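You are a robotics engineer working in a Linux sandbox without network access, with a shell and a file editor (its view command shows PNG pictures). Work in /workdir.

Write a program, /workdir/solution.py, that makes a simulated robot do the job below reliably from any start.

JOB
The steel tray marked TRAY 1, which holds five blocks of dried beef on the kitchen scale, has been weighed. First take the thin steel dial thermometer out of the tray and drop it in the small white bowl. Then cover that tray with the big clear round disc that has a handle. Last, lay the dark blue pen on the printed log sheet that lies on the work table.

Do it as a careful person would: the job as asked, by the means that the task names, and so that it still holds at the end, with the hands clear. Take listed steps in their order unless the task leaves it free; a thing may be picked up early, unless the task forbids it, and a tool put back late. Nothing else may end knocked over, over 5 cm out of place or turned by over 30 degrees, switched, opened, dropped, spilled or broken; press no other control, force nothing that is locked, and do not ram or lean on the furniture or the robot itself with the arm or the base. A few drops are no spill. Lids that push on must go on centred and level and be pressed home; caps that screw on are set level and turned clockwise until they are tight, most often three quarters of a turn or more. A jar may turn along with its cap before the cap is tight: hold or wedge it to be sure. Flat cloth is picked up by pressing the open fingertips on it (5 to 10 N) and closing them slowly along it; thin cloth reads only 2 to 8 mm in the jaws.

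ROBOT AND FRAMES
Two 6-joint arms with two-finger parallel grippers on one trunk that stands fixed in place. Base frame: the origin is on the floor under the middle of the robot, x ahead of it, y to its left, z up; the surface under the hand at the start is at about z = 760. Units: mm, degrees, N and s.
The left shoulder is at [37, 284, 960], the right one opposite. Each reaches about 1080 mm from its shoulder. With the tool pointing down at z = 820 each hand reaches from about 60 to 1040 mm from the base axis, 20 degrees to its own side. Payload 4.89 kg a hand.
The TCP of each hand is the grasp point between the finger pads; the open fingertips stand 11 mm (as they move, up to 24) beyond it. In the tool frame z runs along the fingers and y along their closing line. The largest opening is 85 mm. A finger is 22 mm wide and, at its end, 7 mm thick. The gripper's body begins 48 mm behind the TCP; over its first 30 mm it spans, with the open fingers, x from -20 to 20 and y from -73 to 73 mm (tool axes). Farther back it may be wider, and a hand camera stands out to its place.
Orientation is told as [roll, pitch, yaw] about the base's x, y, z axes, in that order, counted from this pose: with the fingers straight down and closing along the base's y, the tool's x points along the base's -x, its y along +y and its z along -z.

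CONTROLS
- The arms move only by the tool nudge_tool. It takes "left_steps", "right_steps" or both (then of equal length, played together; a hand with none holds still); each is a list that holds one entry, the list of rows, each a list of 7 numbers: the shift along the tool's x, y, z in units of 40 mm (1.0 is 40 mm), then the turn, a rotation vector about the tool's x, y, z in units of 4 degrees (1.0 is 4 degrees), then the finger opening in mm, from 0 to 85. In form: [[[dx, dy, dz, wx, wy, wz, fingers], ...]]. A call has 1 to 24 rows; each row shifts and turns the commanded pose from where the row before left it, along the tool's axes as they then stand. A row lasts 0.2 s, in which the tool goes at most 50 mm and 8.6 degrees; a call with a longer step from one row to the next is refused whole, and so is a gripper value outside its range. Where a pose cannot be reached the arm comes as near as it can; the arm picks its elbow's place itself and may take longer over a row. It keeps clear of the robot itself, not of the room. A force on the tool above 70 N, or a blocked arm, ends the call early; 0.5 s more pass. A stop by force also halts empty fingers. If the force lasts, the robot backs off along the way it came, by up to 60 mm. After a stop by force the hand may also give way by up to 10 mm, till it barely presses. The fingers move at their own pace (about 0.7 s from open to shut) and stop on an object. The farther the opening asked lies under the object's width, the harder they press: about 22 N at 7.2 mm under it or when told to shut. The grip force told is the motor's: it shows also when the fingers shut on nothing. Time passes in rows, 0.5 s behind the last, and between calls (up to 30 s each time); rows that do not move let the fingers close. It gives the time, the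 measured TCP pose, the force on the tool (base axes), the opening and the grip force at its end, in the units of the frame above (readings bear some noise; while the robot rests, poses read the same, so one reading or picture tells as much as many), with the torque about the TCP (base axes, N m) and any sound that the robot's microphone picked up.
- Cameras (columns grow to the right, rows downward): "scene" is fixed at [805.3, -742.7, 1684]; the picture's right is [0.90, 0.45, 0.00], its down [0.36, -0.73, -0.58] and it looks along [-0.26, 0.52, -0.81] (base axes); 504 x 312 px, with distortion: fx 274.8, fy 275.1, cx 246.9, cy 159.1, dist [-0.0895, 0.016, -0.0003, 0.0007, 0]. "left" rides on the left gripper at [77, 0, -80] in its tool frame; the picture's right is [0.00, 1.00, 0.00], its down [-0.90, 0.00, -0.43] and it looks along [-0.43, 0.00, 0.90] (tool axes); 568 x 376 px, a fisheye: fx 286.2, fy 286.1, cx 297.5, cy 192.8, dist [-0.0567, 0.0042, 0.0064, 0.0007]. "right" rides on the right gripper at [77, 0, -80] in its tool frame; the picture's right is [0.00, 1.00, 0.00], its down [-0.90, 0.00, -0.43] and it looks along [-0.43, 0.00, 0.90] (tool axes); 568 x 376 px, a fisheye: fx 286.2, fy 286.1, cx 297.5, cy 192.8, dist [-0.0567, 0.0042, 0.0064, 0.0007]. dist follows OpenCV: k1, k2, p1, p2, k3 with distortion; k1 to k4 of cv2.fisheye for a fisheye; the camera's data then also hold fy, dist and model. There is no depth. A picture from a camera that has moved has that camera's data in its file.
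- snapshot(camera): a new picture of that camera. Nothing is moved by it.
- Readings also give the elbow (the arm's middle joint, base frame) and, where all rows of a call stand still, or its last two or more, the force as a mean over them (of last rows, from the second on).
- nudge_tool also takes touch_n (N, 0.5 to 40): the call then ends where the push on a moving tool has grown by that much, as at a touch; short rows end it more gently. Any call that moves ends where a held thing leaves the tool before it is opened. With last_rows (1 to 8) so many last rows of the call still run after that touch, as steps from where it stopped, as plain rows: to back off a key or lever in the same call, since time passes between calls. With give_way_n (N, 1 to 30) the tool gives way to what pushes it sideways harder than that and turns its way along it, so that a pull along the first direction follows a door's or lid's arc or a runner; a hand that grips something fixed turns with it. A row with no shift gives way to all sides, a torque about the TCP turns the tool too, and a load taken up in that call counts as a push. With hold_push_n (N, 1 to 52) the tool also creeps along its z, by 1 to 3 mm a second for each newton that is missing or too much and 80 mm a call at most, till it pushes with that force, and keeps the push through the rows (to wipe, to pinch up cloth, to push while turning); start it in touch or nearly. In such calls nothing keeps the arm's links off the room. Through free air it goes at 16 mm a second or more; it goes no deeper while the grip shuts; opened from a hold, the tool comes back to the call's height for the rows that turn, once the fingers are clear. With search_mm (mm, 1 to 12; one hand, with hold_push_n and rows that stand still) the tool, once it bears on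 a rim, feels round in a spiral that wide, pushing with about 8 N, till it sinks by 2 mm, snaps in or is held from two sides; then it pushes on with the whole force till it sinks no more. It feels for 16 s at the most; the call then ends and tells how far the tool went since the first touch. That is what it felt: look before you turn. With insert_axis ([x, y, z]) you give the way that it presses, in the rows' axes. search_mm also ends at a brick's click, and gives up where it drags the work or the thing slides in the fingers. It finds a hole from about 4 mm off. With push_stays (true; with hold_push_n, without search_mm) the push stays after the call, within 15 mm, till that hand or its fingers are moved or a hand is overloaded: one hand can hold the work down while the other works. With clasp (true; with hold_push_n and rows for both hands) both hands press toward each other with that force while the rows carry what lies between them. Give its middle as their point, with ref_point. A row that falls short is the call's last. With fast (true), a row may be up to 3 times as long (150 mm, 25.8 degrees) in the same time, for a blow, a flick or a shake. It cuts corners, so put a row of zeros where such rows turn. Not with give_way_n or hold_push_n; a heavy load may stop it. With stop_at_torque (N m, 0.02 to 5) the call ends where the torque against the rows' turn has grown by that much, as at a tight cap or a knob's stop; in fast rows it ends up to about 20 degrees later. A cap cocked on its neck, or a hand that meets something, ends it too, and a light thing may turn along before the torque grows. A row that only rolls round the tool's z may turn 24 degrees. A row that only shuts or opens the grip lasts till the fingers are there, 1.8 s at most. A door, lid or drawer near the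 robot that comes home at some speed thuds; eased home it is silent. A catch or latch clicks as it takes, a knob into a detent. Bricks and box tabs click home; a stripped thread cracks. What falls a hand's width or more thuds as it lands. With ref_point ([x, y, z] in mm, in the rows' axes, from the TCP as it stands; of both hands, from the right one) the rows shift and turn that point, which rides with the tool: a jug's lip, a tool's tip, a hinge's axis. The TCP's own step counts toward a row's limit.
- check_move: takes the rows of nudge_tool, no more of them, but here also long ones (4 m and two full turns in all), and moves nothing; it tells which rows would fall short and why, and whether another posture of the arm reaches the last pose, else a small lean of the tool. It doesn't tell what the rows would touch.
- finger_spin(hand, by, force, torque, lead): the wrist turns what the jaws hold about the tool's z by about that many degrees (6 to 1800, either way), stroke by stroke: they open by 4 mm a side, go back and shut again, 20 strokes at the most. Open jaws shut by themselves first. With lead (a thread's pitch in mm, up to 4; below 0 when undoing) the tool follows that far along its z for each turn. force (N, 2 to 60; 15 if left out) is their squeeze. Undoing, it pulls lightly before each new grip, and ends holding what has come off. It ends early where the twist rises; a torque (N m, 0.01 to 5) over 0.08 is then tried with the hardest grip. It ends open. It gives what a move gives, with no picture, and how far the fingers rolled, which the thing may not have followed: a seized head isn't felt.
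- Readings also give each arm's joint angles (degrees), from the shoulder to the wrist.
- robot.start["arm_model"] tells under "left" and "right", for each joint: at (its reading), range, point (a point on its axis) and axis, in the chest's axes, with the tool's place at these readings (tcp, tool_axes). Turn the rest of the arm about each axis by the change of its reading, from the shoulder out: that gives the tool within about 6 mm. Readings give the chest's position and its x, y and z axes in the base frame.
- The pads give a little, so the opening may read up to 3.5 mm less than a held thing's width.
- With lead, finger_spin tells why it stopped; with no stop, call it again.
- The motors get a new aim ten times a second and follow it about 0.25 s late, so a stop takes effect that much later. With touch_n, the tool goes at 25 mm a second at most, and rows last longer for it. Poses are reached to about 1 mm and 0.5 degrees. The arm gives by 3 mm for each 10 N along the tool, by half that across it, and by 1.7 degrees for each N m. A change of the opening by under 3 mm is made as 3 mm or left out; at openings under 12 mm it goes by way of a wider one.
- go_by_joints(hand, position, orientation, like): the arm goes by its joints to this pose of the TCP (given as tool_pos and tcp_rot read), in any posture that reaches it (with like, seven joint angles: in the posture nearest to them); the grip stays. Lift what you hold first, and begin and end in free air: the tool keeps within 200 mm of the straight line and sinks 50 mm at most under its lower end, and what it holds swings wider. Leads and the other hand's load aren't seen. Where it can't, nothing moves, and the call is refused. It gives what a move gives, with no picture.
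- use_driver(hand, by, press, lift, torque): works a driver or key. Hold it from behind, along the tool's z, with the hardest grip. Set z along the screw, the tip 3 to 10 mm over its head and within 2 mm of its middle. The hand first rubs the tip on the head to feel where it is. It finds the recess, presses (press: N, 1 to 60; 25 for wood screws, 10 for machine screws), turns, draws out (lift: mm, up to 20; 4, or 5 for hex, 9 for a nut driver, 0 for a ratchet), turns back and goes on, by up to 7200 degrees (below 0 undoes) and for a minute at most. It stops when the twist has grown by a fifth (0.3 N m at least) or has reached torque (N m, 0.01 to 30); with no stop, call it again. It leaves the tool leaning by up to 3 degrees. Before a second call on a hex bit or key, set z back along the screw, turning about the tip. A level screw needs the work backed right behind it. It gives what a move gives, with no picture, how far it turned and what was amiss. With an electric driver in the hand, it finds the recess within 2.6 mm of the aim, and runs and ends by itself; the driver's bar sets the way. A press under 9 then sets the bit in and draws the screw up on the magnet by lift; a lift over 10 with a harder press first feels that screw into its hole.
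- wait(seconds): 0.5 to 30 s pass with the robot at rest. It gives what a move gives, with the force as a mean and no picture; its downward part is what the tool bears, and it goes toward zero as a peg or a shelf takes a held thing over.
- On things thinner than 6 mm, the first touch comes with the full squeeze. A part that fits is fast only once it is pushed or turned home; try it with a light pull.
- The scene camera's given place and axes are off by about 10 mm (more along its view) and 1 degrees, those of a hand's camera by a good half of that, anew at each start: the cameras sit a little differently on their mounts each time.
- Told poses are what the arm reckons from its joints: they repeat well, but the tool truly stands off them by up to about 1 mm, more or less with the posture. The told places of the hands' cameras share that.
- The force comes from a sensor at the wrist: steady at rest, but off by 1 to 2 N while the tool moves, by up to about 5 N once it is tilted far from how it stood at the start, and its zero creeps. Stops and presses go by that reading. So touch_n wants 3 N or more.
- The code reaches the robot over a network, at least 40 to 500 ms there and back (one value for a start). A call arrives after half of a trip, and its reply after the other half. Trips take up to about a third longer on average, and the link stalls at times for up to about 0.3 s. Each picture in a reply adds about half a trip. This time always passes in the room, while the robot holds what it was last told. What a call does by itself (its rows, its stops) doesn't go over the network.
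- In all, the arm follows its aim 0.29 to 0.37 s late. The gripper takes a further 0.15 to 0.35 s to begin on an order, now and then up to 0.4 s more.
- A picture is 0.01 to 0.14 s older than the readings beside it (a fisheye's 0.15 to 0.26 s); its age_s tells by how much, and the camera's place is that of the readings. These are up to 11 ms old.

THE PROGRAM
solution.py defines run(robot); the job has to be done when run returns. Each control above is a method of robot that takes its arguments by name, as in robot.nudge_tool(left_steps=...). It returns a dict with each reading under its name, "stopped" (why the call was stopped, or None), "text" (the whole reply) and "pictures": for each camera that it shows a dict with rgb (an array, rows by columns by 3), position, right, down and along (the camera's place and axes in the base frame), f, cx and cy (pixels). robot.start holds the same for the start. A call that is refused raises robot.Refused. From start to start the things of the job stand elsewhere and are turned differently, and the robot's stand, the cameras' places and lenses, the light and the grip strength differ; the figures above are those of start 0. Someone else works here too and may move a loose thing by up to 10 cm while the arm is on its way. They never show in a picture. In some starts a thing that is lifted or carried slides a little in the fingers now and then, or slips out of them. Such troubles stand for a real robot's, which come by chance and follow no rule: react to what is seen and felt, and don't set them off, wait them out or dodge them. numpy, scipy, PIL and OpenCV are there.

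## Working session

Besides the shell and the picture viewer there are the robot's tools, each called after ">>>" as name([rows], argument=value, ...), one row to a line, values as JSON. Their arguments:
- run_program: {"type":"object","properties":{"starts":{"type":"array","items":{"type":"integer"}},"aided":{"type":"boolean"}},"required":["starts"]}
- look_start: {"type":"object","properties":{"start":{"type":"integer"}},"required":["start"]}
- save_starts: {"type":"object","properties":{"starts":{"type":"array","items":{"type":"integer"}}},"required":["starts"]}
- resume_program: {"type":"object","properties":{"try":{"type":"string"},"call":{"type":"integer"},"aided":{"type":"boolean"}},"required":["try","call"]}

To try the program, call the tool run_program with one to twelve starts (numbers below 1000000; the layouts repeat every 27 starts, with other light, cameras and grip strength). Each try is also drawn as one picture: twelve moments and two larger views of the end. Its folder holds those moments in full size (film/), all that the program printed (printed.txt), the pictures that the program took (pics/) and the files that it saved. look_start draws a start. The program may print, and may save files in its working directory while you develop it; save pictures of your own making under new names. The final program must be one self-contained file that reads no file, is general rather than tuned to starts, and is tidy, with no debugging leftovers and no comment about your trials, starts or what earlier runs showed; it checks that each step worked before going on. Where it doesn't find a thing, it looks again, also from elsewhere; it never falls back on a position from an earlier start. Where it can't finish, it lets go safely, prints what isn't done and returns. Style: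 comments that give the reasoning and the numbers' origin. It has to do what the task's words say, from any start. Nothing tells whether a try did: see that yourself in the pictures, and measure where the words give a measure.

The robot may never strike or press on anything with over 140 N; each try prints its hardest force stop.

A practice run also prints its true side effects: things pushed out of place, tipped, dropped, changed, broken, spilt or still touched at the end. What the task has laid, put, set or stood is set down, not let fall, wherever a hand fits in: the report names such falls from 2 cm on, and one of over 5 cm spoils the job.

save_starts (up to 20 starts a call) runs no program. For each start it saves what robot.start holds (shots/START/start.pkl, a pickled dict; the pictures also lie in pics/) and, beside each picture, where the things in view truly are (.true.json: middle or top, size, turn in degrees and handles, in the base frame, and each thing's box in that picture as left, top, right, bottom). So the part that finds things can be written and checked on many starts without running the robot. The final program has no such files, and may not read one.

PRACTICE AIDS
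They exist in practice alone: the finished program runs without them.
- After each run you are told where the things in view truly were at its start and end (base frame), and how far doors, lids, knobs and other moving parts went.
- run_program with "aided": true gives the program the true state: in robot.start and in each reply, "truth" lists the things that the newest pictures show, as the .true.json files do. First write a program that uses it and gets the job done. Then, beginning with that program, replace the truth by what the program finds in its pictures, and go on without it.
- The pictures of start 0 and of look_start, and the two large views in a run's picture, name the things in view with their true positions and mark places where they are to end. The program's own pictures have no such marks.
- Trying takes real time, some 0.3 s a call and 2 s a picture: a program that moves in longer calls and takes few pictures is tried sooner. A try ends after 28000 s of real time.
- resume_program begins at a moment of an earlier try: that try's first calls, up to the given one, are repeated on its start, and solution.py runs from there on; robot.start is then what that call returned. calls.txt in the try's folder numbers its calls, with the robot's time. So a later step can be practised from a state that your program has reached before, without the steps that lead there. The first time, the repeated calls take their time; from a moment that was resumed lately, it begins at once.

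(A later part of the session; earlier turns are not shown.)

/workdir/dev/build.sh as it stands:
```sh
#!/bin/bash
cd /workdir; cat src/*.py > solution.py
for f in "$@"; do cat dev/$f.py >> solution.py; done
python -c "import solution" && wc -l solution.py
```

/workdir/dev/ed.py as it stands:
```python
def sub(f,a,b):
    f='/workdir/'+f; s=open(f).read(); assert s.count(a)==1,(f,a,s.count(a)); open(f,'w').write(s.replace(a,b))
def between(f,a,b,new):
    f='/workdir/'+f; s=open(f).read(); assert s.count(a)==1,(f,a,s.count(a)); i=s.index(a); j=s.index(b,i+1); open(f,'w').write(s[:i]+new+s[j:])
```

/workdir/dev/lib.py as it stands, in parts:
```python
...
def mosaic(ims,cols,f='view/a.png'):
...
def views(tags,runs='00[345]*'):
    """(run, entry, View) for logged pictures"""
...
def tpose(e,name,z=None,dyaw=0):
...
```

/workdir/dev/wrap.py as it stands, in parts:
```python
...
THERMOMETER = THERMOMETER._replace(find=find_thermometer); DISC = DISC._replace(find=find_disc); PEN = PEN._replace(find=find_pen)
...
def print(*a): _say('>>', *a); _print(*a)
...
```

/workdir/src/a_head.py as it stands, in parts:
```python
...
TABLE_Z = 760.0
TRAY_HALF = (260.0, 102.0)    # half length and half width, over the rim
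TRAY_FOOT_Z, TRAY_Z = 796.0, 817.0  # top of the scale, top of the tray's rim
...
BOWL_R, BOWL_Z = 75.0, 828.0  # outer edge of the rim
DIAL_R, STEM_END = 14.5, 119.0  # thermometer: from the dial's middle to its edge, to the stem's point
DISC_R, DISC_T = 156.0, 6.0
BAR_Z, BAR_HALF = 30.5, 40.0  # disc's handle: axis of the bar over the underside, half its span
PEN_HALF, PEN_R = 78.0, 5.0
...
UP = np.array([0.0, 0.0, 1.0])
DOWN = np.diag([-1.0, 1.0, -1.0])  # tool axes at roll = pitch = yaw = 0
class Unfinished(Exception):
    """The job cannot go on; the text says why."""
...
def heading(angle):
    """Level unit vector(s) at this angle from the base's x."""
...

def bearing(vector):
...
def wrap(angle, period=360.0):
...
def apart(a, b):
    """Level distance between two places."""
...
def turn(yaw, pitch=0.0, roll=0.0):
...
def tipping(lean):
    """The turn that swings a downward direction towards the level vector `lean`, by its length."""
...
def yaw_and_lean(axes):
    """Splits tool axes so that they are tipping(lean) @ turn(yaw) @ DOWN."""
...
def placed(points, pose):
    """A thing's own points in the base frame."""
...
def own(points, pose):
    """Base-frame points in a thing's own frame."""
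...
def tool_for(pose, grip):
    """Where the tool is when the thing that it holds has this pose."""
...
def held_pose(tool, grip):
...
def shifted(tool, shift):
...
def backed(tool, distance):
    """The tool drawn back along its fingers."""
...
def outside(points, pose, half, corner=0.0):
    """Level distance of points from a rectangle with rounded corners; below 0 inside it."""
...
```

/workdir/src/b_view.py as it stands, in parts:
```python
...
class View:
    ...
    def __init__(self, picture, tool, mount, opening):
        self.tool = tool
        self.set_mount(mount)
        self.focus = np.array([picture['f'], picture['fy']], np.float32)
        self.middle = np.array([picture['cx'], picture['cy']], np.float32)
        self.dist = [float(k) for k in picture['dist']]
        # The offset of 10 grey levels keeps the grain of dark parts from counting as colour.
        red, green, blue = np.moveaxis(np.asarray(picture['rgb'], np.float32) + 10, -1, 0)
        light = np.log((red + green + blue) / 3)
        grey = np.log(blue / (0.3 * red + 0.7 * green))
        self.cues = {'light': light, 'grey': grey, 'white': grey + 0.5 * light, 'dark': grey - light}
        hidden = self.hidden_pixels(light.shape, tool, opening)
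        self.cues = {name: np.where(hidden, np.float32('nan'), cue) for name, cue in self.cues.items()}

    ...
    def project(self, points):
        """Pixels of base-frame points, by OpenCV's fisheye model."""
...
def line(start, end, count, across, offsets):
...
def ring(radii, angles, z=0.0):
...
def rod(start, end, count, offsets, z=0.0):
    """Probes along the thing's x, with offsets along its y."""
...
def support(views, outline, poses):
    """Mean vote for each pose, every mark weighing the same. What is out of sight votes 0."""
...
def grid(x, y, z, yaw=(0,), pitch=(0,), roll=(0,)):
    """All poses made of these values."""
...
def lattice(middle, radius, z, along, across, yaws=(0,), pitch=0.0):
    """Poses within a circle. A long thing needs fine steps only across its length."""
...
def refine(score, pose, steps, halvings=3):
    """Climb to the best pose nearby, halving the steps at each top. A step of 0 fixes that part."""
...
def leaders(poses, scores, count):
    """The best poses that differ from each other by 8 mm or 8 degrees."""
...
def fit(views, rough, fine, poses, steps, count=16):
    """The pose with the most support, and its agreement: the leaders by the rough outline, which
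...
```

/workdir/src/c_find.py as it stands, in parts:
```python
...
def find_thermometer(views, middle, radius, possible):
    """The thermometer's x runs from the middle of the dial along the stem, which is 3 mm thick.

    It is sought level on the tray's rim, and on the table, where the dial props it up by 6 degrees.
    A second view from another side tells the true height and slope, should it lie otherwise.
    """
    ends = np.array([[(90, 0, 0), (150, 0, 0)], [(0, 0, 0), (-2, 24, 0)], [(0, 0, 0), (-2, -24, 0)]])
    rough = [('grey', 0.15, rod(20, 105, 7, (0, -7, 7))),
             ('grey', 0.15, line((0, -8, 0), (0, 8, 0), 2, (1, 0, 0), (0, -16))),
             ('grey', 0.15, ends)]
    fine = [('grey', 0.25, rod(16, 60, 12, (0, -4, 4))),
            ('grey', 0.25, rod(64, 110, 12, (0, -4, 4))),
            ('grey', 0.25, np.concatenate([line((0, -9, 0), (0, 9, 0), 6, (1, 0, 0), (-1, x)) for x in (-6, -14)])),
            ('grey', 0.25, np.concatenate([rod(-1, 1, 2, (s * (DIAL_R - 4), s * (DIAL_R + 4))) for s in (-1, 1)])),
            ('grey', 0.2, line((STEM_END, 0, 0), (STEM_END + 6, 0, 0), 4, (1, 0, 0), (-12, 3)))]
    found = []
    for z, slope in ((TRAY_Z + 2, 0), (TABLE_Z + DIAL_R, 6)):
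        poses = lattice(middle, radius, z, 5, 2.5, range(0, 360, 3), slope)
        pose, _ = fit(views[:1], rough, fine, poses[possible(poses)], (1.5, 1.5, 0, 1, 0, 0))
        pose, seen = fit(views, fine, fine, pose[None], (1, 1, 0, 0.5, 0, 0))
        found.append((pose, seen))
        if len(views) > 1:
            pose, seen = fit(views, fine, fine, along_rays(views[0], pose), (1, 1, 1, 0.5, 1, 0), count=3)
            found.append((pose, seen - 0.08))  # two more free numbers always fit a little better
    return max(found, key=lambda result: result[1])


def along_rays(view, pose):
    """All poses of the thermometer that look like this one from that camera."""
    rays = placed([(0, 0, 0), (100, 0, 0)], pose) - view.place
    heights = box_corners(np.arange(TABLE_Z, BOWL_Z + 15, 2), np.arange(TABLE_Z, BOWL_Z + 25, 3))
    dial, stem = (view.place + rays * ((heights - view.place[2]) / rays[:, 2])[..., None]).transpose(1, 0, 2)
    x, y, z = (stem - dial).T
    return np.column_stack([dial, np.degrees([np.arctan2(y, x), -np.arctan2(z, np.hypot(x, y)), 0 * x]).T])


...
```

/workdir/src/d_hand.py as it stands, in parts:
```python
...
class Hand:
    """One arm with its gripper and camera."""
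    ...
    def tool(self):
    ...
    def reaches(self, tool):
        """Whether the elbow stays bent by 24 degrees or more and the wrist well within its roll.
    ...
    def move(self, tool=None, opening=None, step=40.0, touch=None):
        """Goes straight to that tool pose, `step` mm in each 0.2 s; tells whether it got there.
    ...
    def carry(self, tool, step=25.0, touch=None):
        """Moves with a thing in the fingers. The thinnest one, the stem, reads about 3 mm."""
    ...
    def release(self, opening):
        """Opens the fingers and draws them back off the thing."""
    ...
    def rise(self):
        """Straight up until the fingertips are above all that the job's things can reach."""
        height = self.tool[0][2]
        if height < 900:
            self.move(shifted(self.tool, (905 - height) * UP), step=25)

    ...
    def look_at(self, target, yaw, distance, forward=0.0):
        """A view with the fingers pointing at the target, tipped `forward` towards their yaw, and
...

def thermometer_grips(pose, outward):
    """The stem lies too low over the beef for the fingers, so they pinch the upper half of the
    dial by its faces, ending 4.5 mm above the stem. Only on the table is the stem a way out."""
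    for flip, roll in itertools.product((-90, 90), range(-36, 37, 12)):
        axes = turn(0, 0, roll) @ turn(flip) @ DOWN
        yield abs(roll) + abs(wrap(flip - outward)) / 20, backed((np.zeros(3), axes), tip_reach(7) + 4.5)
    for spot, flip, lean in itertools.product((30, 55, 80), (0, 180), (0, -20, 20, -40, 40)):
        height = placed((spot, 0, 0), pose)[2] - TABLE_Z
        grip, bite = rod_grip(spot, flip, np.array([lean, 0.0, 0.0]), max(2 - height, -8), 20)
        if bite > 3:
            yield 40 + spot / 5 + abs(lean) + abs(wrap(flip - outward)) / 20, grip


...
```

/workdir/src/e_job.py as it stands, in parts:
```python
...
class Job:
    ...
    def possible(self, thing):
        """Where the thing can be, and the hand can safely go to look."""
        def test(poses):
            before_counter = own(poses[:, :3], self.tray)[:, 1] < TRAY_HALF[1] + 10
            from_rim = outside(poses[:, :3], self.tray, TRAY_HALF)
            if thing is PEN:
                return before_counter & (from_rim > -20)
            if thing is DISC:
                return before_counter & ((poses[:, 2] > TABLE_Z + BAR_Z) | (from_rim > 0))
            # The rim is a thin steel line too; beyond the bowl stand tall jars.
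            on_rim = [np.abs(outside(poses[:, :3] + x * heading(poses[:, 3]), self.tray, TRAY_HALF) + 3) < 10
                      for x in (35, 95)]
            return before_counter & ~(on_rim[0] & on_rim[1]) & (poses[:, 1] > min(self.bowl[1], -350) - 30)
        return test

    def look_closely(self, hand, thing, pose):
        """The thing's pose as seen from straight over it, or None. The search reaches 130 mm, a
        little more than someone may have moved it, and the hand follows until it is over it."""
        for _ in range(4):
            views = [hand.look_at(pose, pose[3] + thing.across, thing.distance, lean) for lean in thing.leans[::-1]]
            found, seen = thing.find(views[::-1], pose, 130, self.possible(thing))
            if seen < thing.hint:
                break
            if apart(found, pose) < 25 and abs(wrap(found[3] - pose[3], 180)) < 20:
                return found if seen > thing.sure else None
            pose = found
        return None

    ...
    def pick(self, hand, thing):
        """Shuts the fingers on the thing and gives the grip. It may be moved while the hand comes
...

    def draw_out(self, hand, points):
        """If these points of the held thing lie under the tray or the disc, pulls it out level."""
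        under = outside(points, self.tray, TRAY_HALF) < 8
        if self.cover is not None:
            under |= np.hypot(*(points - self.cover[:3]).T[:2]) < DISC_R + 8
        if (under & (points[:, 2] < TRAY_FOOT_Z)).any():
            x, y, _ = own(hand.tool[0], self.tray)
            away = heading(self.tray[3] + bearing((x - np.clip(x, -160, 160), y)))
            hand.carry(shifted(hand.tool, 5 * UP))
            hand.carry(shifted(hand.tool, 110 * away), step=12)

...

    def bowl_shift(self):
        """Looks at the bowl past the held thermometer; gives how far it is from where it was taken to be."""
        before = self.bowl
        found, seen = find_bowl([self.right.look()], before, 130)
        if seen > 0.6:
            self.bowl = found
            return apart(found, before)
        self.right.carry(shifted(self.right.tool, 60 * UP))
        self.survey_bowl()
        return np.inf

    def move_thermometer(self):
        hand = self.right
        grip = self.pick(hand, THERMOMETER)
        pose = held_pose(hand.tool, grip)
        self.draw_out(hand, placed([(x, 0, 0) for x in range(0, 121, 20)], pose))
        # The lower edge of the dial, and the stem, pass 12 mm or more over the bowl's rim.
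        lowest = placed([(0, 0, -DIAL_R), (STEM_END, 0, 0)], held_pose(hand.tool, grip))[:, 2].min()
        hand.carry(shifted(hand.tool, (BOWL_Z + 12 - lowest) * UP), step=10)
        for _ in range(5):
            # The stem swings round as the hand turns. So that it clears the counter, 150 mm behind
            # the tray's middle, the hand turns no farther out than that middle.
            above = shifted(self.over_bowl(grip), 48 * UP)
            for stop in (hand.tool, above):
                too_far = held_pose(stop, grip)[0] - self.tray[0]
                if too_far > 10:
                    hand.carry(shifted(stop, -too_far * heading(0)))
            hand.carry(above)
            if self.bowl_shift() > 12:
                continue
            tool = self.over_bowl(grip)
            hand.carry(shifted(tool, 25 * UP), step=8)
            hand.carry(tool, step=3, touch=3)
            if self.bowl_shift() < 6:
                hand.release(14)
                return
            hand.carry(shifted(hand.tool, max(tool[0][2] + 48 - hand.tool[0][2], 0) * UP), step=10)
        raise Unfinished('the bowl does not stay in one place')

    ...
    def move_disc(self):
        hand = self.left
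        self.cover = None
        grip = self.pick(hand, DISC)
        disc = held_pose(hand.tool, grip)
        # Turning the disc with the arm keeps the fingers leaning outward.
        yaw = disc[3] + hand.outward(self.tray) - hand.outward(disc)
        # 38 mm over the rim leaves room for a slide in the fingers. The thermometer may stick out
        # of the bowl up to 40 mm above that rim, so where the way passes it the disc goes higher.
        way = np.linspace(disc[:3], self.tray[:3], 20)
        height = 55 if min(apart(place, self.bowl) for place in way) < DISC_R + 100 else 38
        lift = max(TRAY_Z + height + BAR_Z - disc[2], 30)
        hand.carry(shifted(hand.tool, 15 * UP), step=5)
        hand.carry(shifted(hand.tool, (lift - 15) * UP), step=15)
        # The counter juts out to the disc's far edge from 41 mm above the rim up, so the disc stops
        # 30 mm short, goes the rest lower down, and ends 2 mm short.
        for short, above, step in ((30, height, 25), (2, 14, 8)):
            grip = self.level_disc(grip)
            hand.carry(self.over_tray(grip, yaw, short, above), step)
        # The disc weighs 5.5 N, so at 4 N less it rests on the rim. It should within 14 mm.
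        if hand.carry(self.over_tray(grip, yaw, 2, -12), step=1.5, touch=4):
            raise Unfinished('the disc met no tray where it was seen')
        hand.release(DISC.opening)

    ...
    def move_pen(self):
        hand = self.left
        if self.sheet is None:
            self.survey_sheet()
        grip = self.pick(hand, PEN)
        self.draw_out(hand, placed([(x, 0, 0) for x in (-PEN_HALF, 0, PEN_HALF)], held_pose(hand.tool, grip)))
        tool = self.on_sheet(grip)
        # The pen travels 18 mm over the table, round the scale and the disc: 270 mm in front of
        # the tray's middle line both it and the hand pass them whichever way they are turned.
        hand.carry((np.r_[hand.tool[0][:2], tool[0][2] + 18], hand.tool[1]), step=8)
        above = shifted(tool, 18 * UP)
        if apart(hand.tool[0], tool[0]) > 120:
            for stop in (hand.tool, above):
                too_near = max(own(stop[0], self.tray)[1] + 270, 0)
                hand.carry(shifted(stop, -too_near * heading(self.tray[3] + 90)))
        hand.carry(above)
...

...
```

```bash
cd /workdir && grep -h -B3 -A3 MOVED runs/009_start6/trace.txt | cut -c1-140; cat > /tmp/a.py <<'E'
exec(open('dev/lib.py').read())
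ims=[]
for d in ('009_start6','009_start11','009_start12','009_start14','007_start18'):
    V=[(e,v) for r,e,v in views('thermometer,bowl,',d) if e['cam']=='right' and e['truth'].get('dial thermometer',{}).get('tilt')==180]
    c=np.array(V[0][0]['truth']['dial thermometer']['centre']); row=[]
    for e,v in V[:8]:
        a,b=v.project(np.array([[c[0],c[1],763],[c[0],c[1],882]])); m=(a*.6+b*.4); s=max(np.abs(a-b).max()*.8,35)
        M=np.array([[95/s,0,95-m[0]*95/s],[0,95/s,95-m[1]*95/s]]); im=cv2.warpAffine(np.asarray(e['pic']['rgb']),M,(190,190),flags=cv2.INTER_CUBIC)
        cv2.circle(im,tuple((M@[*b,1]).astype(int)),6,(0,255,0),1); row.append(im)
    ims+=row
mosaic(ims,8)
E
python /tmp/a.py
```

```text
  #21 find_thermometer [ 887. -103.  840.  166.   12.    0.] seen 0.33 err [-64. 115.   7.] true yaw -7.0 tilt 180 2.6s
139.6 r [ 720. -181. 1099.] yaw -20 lean 0 w 85.2 F [-1.  0.  0.] el 62 
  #22 find_thermometer [ 882. -200.  774.  346.    6.    0.] seen 0.64 err [ 42. -10. -53.] true yaw -7.0 tilt 180 7.8s
  MOVED small bowl [868.0, -288.0, 794.0] [788.0, -279.0, 794.0]
150.7 r [ 871. -245.  874.] yaw 76 lean 25 w 85.2 F [-2. -0. -0.] el 64 
153.0 r [ 882. -199.  885.] yaw 76 lean 0 w 85.2 F [-0. -0. -0.] el 43 
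  #24 find_thermometer [ 889. -215.  776.   60.   -3.    0.] seen 0.53 err [ 22.  39. -42.] true yaw -7.0 tilt 180 4.1s
```

View /workdir/view/a.png

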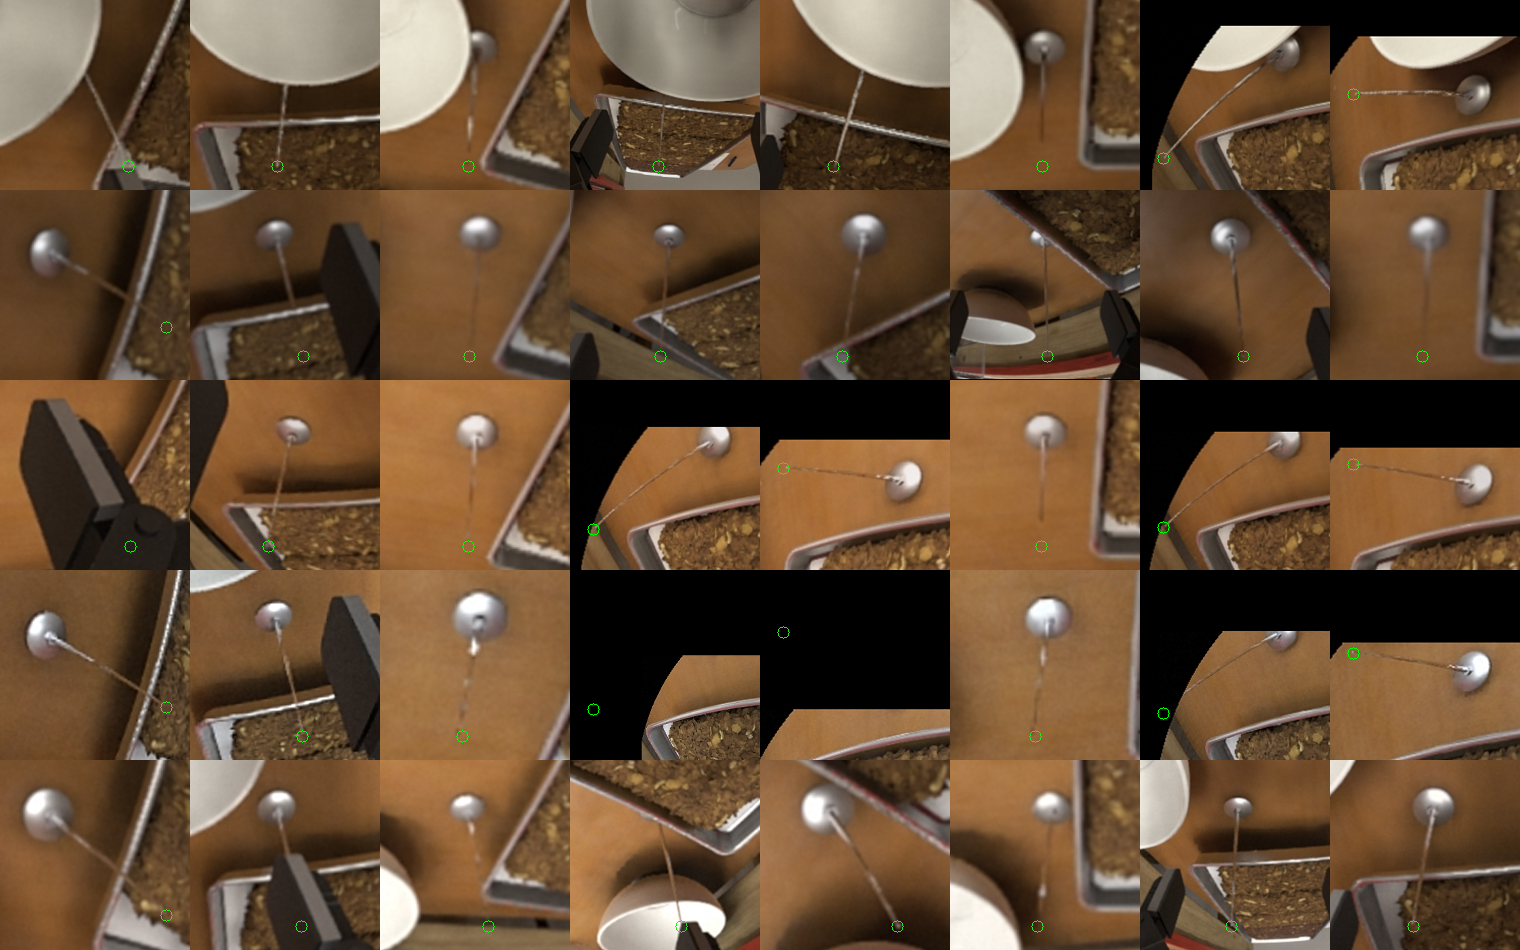

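```bash
cd /workdir && python - <<'E'
exec(open('dev/ed.py').read())
sub('src/b_view.py','''        self.cues = {'light': light, 'grey': grey, 'white': grey + 0.5 * light, 'dark': grey - light}
''','''        # `thin` marks lines under 11 pixels wide, whether lighter or darker than what lies beside them.
        patch = cv2.getStructuringElement(cv2.MORPH_ELLIPSE, (11, 11))
        thin = sum(cv2.morphologyEx(cv2.GaussianBlur(cue, (0, 0), 0.7), kind, patch)
                   for cue in (light, grey) for kind in (cv2.MORPH_TOPHAT, cv2.MORPH_BLACKHAT))
        self.cues = {'light': light, 'grey': grey, 'white': grey + 0.5 * light, 'dark': grey - light, 'thin': thin}
''')
sub('src/c_find.py','''def along_rays(view, pose):''','''def find_steep_thermometer(views, middle, radius, possible):
    """After a fall the heavy dial mostly ends flat on the table, with the stem upright or leaning
    on something. Such a stem mirrors the table, so it shows only as a thin line."""
    angles = range(0, 360, 20)
    spot = [('grey', 0.25, ring((4, DIAL_R + 7), angles))]
    dial = [('grey', 0.25, ring((DIAL_R - 6, DIAL_R + 5), angles)[..., ::-1])]
    stem = [('thin', 0.1, rod(12, 100, 16, (0, -4.5, 4.5)))]
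    poses = lattice(middle, radius, TABLE_Z + 5, 3, 3)
    poses = poses[possible(poses)]
    slopes = grid([0], [0], [0], range(0, 360, 4), range(-90, -19, 3))
    slopes[:, 2] = DIAL_R * np.cos(np.radians(slopes[:, 4])) - 2
    poses = np.concatenate([refine(lambda tried: support(views, dial, tried + (0, 0, 0, 0, -90, 0)), pose, (2, 2, 0, 0, 0, 0), 1) + slopes
                            for pose in leaders(poses, support(views, spot, poses), 4)])
    upright = poses[poses[:, 4] == -90]
    (pose, seen), (leaning, better) = (fit(views, dial + stem, 2 * dial + stem, tried, (1, 1, 0, 2, step, 0), count=6)
                                       for tried, step in ((upright, 0), (poses, 1.5)))
    return (leaning, better) if better > seen + 0.1 else (pose, seen)


def along_rays(view, pose):''')
E
cat > dev/t_steep.py <<'E'
exec(open('dev/lib.py').read())
def poss(e):
    j=Job.__new__(Job); j.tray=tpose(e,'steel tray',817); j.bowl=tpose(e,'small bowl',828); return j.possible(THERMOMETER)
for d in sys.argv[1].split(','):
    V=[(e,v) for r,e,v in views('thermometer',d) if e['cam']=='right']
    out=[]
    for e,v in V:
        T=e['truth']['dial thermometer']; c=np.array(T['centre']); mid=v.tool[0]+v.tool[1][:,2]*(v.tool[0][2]-760)/-v.tool[1][2,2]
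        t=time.time(); p,s=find_steep_thermometer([v],mid,170,poss(e)); err=np.linalg.norm(placed((58,0,0),p)-c)
        out.append('%s%s%.2f/%d/%d%s'%('S' if T['tilt']==180 else 'L','o' if v.tool[0][2]>1000 else 'c',s,err,p[4],'' if apart(mid,c)<170 else 'x'))
    print(d,' '.join(out),'%.1fs'%(time.time()-t))
E
python dev/t_steep.py 009_start6,009_start11,009_start12,009_start14,007_start18,008_start10,007_start4,007_start13,007_start16,007_start26; grep -h dark_patch runs/009*/trace.txt | tr '\n' ' '
```

```text
009_start6 Lo0.85/86/-65 Lc0.91/30/-15 So0.73/157/-40 Sc0.63/42/-59 So0.95/39/-54 Sc0.95/1/-90x So0.59/123/-60 Sc0.94/16/-70 Sc0.86/2/-90 So0.95/35/-58x Sc0.99/2/-90 Sc0.97/1/-90 Sc0.98/2/-90 So0.79/145/-72x Sc0.98/0/-90x So0.86/1/-90 Sc0.98/2/-90 So0.92/20/-67 Sc0.94/2/-90 So0.97/3/-90x Sc0.98/2/-90 So0.67/221/-69x Sc0.98/1/-90x 0.1s
009_start11 Lo0.85/88/-61 Lc0.65/81/-49 So0.75/5/-90 Sc0.98/3/-90 Sc0.96/2/-90 So0.86/3/-90 Sc0.91/1/-90 So0.92/27/-67 Sc0.70/142/-62 So0.83/4/-90x So0.69/227/-71x Sc0.64/261/-90x So0.80/2/-90 Sc0.97/3/-90 So0.98/30/-66 Sc0.98/3/-90 Sc0.97/0/-90 So0.97/27/-67x So0.71/163/-90x Sc0.94/0/-90x 0.2s
009_start12 Lo0.83/87/-65 Lc0.66/58/-90 So0.88/2/-90 Sc0.95/1/-90x So0.88/6/-90 Sc0.96/1/-90x So0.98/26/-63 Sc0.95/1/-90 So0.74/89/-69x Sc0.96/1/-90x So0.82/149/-70x Sc0.96/1/-90x So0.89/5/-90 Sc0.97/1/-90x So0.98/23/-66 Sc0.93/6/-85 Sc0.96/0/-90 Sc0.69/37/-90 So0.88/23/-60x Sc0.84/166/-64x Sc0.90/177/-75x So0.69/230/-48x Sc0.97/1/-90x 0.1s
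009_start14 Lo0.75/82/-58 Lc0.78/52/-64 So0.90/2/-90 Sc0.85/175/-63x So0.89/2/-90 Sc0.86/179/-69x So0.97/20/-72 Sc0.86/2/-90 Sc0.66/51/-90 So0.91/2/-90 Sc0.84/173/-61x So0.70/228/-73x Sc0.86/187/-78x So0.87/2/-90 Sc0.87/201/-82x So0.97/21/-73 Sc0.85/7/-86 Sc0.57/57/-90 So0.89/3/-90 Sc0.82/174/-61x So0.67/250/-31x Sc0.89/180/-73x 0.1s
007_start18 Lo0.84/82/-64 Lc0.78/59/-24 So0.95/44/-54 Sc0.87/4/-81 So0.90/44/-52 Sc0.93/3/-90 Sc0.96/1/-90 So0.94/32/-60 Sc0.88/1/-90 So0.84/156/-77x So0.71/219/-75x Sc0.84/521/-53x So0.74/118/-90 Sc0.98/16/-75 So0.90/31/-59 Sc0.96/0/-90x So0.83/156/-77x So0.70/224/-73x Sc0.88/519/-53x 0.2s
008_start10 Lo0.82/121/-61 Lc0.80/50/-57 0.1s
007_start4 Lo0.77/59/-51 Lc0.63/88/-90 0.2s
007_start13 Lo0.81/57/-45 Lc0.79/51/-62 0.2s
007_start16 Lo0.85/82/-62 Lc0.81/17/-41 0.1s
007_start26 Lo0.75/82/-55 Lc0.63/81/-44 0.1s
  dark_patch 0.11   dark_patch 0.10   dark_patch 0.10   dark_patch 0.07   dark_patch 0.12   dark_patch 0.10   dark_patch 0.09   dark_patch 0.08 
```

```bash
cd /workdir && python - <<'E'
exec(open('dev/ed.py').read())
between('src/c_find.py','def find_steep_thermometer','def along_rays','''def find_steep_thermometer(views, middle, radius, possible):
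    """After a fall the heavy dial mostly ends flat on the table, with the stem upright or leaning
    on something. Such a stem mirrors the table, so it shows only as a thin line."""
    angles = np.arange(0, 360, 20)
    face = np.concatenate([ring([DIAL_R - 7], angles)] + [ring([DIAL_R + 6], angles + by) for by in (-60, 0, 60)], 1)
    dial = [('grey', 0.4, face[..., ::-1])]
    stem = [('thin', 0.1, rod(12, 100, 16, (0, -4.5, 4.5)))]
    poses = lattice(middle, radius, TABLE_Z + 5, 3, 3, pitch=-90)
    pose, _ = fit(views, dial, dial, poses[possible(poses)], (1.5, 1.5, 0, 0, 0, 0), count=4)
    poses = pose + grid([0], [0], [0], range(0, 360, 4), range(0, 71, 3))
    poses[:, 2] += (DIAL_R - 5) * np.cos(np.radians(poses[:, 4]))
    pose, seen = fit(views, stem, 2 * dial + stem, poses[poses[:, 4] == -90], (1, 1, 0, 0, 0, 0), count=3)
    if len(views) > 1:  # one view does not tell a slope
        leaning, better = fit(views, stem, 2 * dial + stem, poses, (1, 1, 0, 2, 1.5, 0), count=6)
        if better > seen + 0.1:
            return leaning, better
    return pose, seen


''')
sub('src/e_job.py','''            return before_counter & ~(on_rim[0] & on_rim[1]) & (poses[:, 1] > min(self.bowl[1], -350) - 30)
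''','''            # What lies on the table is not seen through the tray, whose corners look like a dial.
            camera = self.right.view.place
            seen_at = camera + (poses[:, :3] - camera) * ((TRAY_Z - camera[2]) / (poses[:, 2:3] - camera[2]))
            in_sight = (poses[:, 2] > TRAY_FOOT_Z) | (outside(seen_at, self.tray, TRAY_HALF) > 0)
            return before_counter & in_sight & ~(on_rim[0] & on_rim[1]) & (poses[:, 1] > min(self.bowl[1], -350) - 30)
''')
sub('src/e_job.py','''            on_rim = [np.abs(outside(poses[:, :3] + x * heading(poses[:, 3]), self.tray, TRAY_HALF) + 3) < 10
                      for x in (35, 95)]
''','''            stem = heading(poses[:, 3]) * np.cos(np.radians(poses[:, 4:5]))
            on_rim = [np.abs(outside(poses[:, :3] + x * stem, self.tray, TRAY_HALF) + 3) < 10 for x in (35, 95)]
''')
sub('src/e_job.py','''            return before_counter & in_sight & ~(on_rim[0] & on_rim[1]) &''','''            return before_counter & in_sight & ~(on_rim[0] & on_rim[1] & (poses[:, 4] > -20)) &''')
sub('dev/t_steep.py',"def poss(e):\n    j=Job.__new__(Job);","def poss(e,v):\n    j=Job.__new__(Job); j.right=Hand.__new__(Hand); j.right.view=v;")
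sub('dev/t_steep.py',"poss(e))","poss(e,v))")
sub('dev/t_steep.py',"'%s%s%.2f/%d/%d%s'%('S' if T['tilt']==180 else 'L','o' if v.tool[0][2]>1000 else 'c',s,err,p[4],'' if apart(mid,c)<170 else 'x')","'%s%s%.2f%s'%('S' if T['tilt']==180 else 'L','o' if v.tool[0][2]>1000 else 'c',s,'' if err<7 else '!%d'%err+('' if apart(mid,c)<170 else 'x'))")
E
python dev/t_steep.py 009_start6,009_start11,009_start12,009_start14,007_start18,008_start10,007_start4,007_start13,007_start16,007_start26
```

```text
009_start6 Lo0.17!76 Lc0.24!59 So0.11!85 Sc0.05!63 So0.46 Sc0.82 So0.08!248 Sc0.41 Sc0.35 So0.49 Sc0.92 Sc0.86 Sc0.90 So0.16!441x Sc0.53 So0.77 Sc0.91 So0.55 Sc0.81 So0.51!7x Sc0.51 So0.15!442x Sc0.54 0.0s
009_start11 Lo0.20!113 Lc0.33!55 So0.67 Sc0.91 Sc0.50 So0.75 Sc0.52 So0.66 Sc0.20!182 So0.73 So0.05!436x Sc0.51!261x So0.70 Sc0.89 So0.67 Sc0.90 Sc0.87 So0.75 So0.05!342x Sc0.85 0.0s
009_start12 Lo0.20!78 Lc0.42!57 So0.81 Sc0.88 So0.79 Sc0.89 So0.74 Sc0.52 So0.32!282x Sc0.89 So0.17!449x Sc0.89 So0.81 Sc0.87 So0.75 Sc0.51 Sc0.52 Sc0.38 So0.69 Sc0.25!46x Sc0.89 So0.17!449x Sc0.90 0.0s
009_start14 Lo0.20!70 Lc0.34!58 So0.77 Sc0.21!41x So0.81 Sc0.37!283x So0.77 Sc0.32 Sc0.18 So0.43 Sc0.21!110x So0.02!388x Sc0.07!175x So0.78 Sc0.39!284x So0.77 Sc0.35 Sc0.19 So0.45 Sc0.22!109x So-0.02!390x Sc0.04!178x 0.0s
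007_start18 Lo0.12!81 Lc0.38!57 So0.45 Sc0.34 So0.38 Sc0.86 Sc0.87 So0.65 Sc0.34 So0.10!220x So0.13!450x Sc0.16!447x So0.38 Sc0.74 So0.64 Sc0.83 So0.28!125x So0.14!450x Sc0.16!447x 0.1s
008_start10 Lo0.19!73 Lc0.28!56 0.0s
007_start4 Lo0.20!67 Lc0.40!56 0.0s
007_start13 Lo0.25!68 Lc0.29!62 0.0s
007_start16 Lo0.20!78 Lc0.35!59 0.0s
007_start26 Lo0.22!70 Lc0.35!57 0.0s
```

```bash
cd /workdir && python - <<'E'
exec(open('dev/ed.py').read())
sub('src/c_find.py','''    found = []
    for z, slope in''','''    found = [find_steep_thermometer(views, middle, radius, possible)]
    for z, slope in''')
sub('src/c_find.py','''            return leaning, better
    return pose, seen
''','''            return leaning, better
    # An upright stem has no heading. This one keeps the next look on the side that shows the dial.
    pose[3] = yaw_and_lean(views[0].tool[1])[0] + 90
    return pose, seen
''')
sub('src/c_find.py',"range(0, 71, 3))","range(0, 91 + STEEP, 3))")
sub('src/a_head.py',"DISC_R, DISC_T =","STEEP = -20                   # pitch from which its stem counts as standing up\nDISC_R, DISC_T =")
sub('src/e_job.py',"(poses[:, 4] > -20)","(poses[:, 4] > STEEP)")
sub('src/d_hand.py','''        if height < 900:
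            self.move(shifted(self.tool, (905 - height) * UP), step=25)''','''        if height < 920:  # the thermometer, standing upright, ends at 882
            self.move(shifted(self.tool, (925 - height) * UP), step=25)''')
between('src/d_hand.py','def thermometer_grips','    for flip, roll in','''def thermometer_grips(pose, outward):
    """The stem lies too low over the beef for the fingers, so they pinch the upper half of the
    dial by its faces, ending 4.5 mm above the stem. Only on the table is the stem a way out.
    A stem that stands up is taken from above, with the middle of the pads 20 mm from its point."""
    if pose[4] <= STEEP:
        for flip, lean in itertools.product(range(0, 360, 90), (0, 15, 30)):
            axes = tipping(lean * heading(outward)) @ turn(flip) @ DOWN
            if pose[4] < -75 or flip % 180 == 0:  # the pads must lie along a leaning stem
                yield lean + abs(wrap(flip - outward)) / 10, backed((np.array([100.0, 0, 0]), turn(0, pose[4]).T @ axes), 10)
        return
''')
sub('src/e_job.py','''            views = [hand.look_at(pose, pose[3] + thing.across, thing.distance, lean) for lean in thing.leans[::-1]]
''','''            # A thermometer on the table may stand upright, so the hand stays as high as over the tray.
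            target = np.r_[pose[:2], max(pose[2], TRAY_Z) if thing is THERMOMETER else pose[2]]
            views = [hand.look_at(target, pose[3] + thing.across, thing.distance, lean) for lean in thing.leans[::-1]]
''')
between('src/e_job.py','    def draw_out','    def bowl_shift','''    def draw_out(self, hand, points, radius):
        """If the held thing, so thick round these points, lies under the tray or the disc, pulls it
        out level."""
        def caught(points):
            gaps = outside(points, self.tray, TRAY_HALF)
            if self.cover is not None:
                gaps = np.minimum(gaps, np.hypot(*(points - self.cover[:3]).T[:2]) - DISC_R)
            return ((gaps < radius + 4) & (points[:, 2] < TRAY_FOOT_Z)).any()

        x, y, _ = own(hand.tool[0], self.tray)
        away = heading(self.tray[3] + bearing((x - np.clip(x, -160, 160), y)))
        distance = next(far for far in itertools.count(0, 10) if not caught(points + far * away))
        if distance:
            hand.carry(shifted(hand.tool, 5 * UP))
            hand.carry(shifted(hand.tool, distance * away), step=8)

    # ------------------------------------------------------------ the thermometer

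    def in_bowl(self, grip, steep):
        """The tool pose for letting go. The hand keeps to the robot's side, away from jars and counter.

        The thermometer (122 mm) just fits across the bowl: with the dial 58 mm off the middle at the
        rim's height and the stem sloping down by 15 degrees, both ends are 2 to 5 mm from the wall,
        and the fingers stay above the rim. For a far bowl the hand swings round and leans outward.
        Held by its point, the thermometer goes in dial first, to 10 mm over the bowl's bottom.
        """
        outward = self.right.outward(self.bowl)
        if steep:
            easy = tipping(30 * heading(outward)) @ turn(outward) @ DOWN
            tools = [tool_for(np.r_[self.bowl[:2], TABLE_Z + 26, outward + 180 + swing, pitch, roll], grip)
                     for swing, pitch, roll in itertools.product((0, -30, 30), (-55, -40), range(0, 360, 15))]
            tools.sort(key=lambda tool: -np.trace(easy.T @ tool[1]))
        else:
            upright = -bearing((-grip[1][2, 2], grip[1][1, 2]))  # undoes the grip's roll about the stem
            tools = [tool_for(np.r_[self.bowl[:3] - 58 * heading(outward + swing) - 2 * UP,
                                    outward + swing, 15, upright + roll], grip)
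                     for swing, roll in ((0, 0), (-25, 12), (-45, 20), (-55, 30), (25, -12), (45, -20), (70, -30))]
        for tool in tools:
            if self.right.reaches(tool) and self.right.reaches(self.over_rim(tool, grip)):
                return tool
        raise Unfinished('the bowl is out of reach')

    @staticmethod
    def over_rim(tool, grip):
        """The tool raised until the dial's lower edge and the stem are 15 mm over the bowl's rim."""
        lowest = placed([(0, 0, 0), (STEM_END, 0, 0)], held_pose(tool, grip))[:, 2] - (DIAL_R, 0)
        return shifted(tool, max(BOWL_Z + 15 - lowest.min(), 0) * UP)

''')
between('src/e_job.py','    def move_thermometer','        raise Unfinished(\'the bowl does not stay','''    def move_thermometer(self):
        hand = self.right
        grip = self.pick(hand, THERMOMETER)
        pose = held_pose(hand.tool, grip)
        steep = pose[4] < STEEP + 1
        self.draw_out(hand, placed([(x, 0, 0) for x in range(0, 121, 20)], pose), DIAL_R)
        hand.carry(self.over_rim(hand.tool, grip), step=10)
        for _ in range(5):
            # The stem swings round as the hand turns. So that it clears the counter, 150 mm behind
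            # the tray's middle, the hand turns no farther out than that middle.
            above = self.over_rim(self.in_bowl(grip, steep), grip)
            for stop in (hand.tool, above):
                too_far = held_pose(stop, grip)[0] - self.tray[0]
                if too_far > 10:
                    hand.carry(shifted(stop, -too_far * heading(0)))
            hand.carry(above)
            if self.bowl_shift() > 12:
                continue
            tool = self.in_bowl(grip, steep)
            hand.carry(shifted(tool, 25 * UP), step=8)
            hand.carry(tool, step=3, touch=3)
            if self.bowl_shift() < 6:
                hand.release(14)
                return
            hand.carry(self.over_rim(hand.tool, grip), step=10)
''')
sub('src/e_job.py',"held_pose(hand.tool, grip)))\n        tool = self.on_sheet","held_pose(hand.tool, grip)), PEN_R)\n        tool = self.on_sheet")
between('src/e_job.py','        # 38 mm over the rim leaves room','        # The counter juts out','''        # 38 mm over the rim leaves room for a slide in the fingers.
        height = 38
        lift = max(TRAY_Z + height + BAR_Z - disc[2], 30)
        hand.carry(shifted(hand.tool, 15 * UP), step=5)
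        hand.carry(shifted(hand.tool, (lift - 15) * UP), step=15)
        # The thermometer may stick up out of the bowl, to 100 mm from its middle. Where the straight
        # way passes nearer, the disc first goes to the left.
        for aside in range(0, 241, 40):
            way = np.linspace(disc[:3] + aside * heading(90), self.tray[:3], 30)
            if min(apart(place, self.bowl) for place in way) > DISC_R + 100:
                break
        if aside:
            hand.carry(shifted(hand.tool, aside * heading(90)))
''')
E
dev/build.sh wrap drop dropcfg
```

```text
1211 solution.py
```

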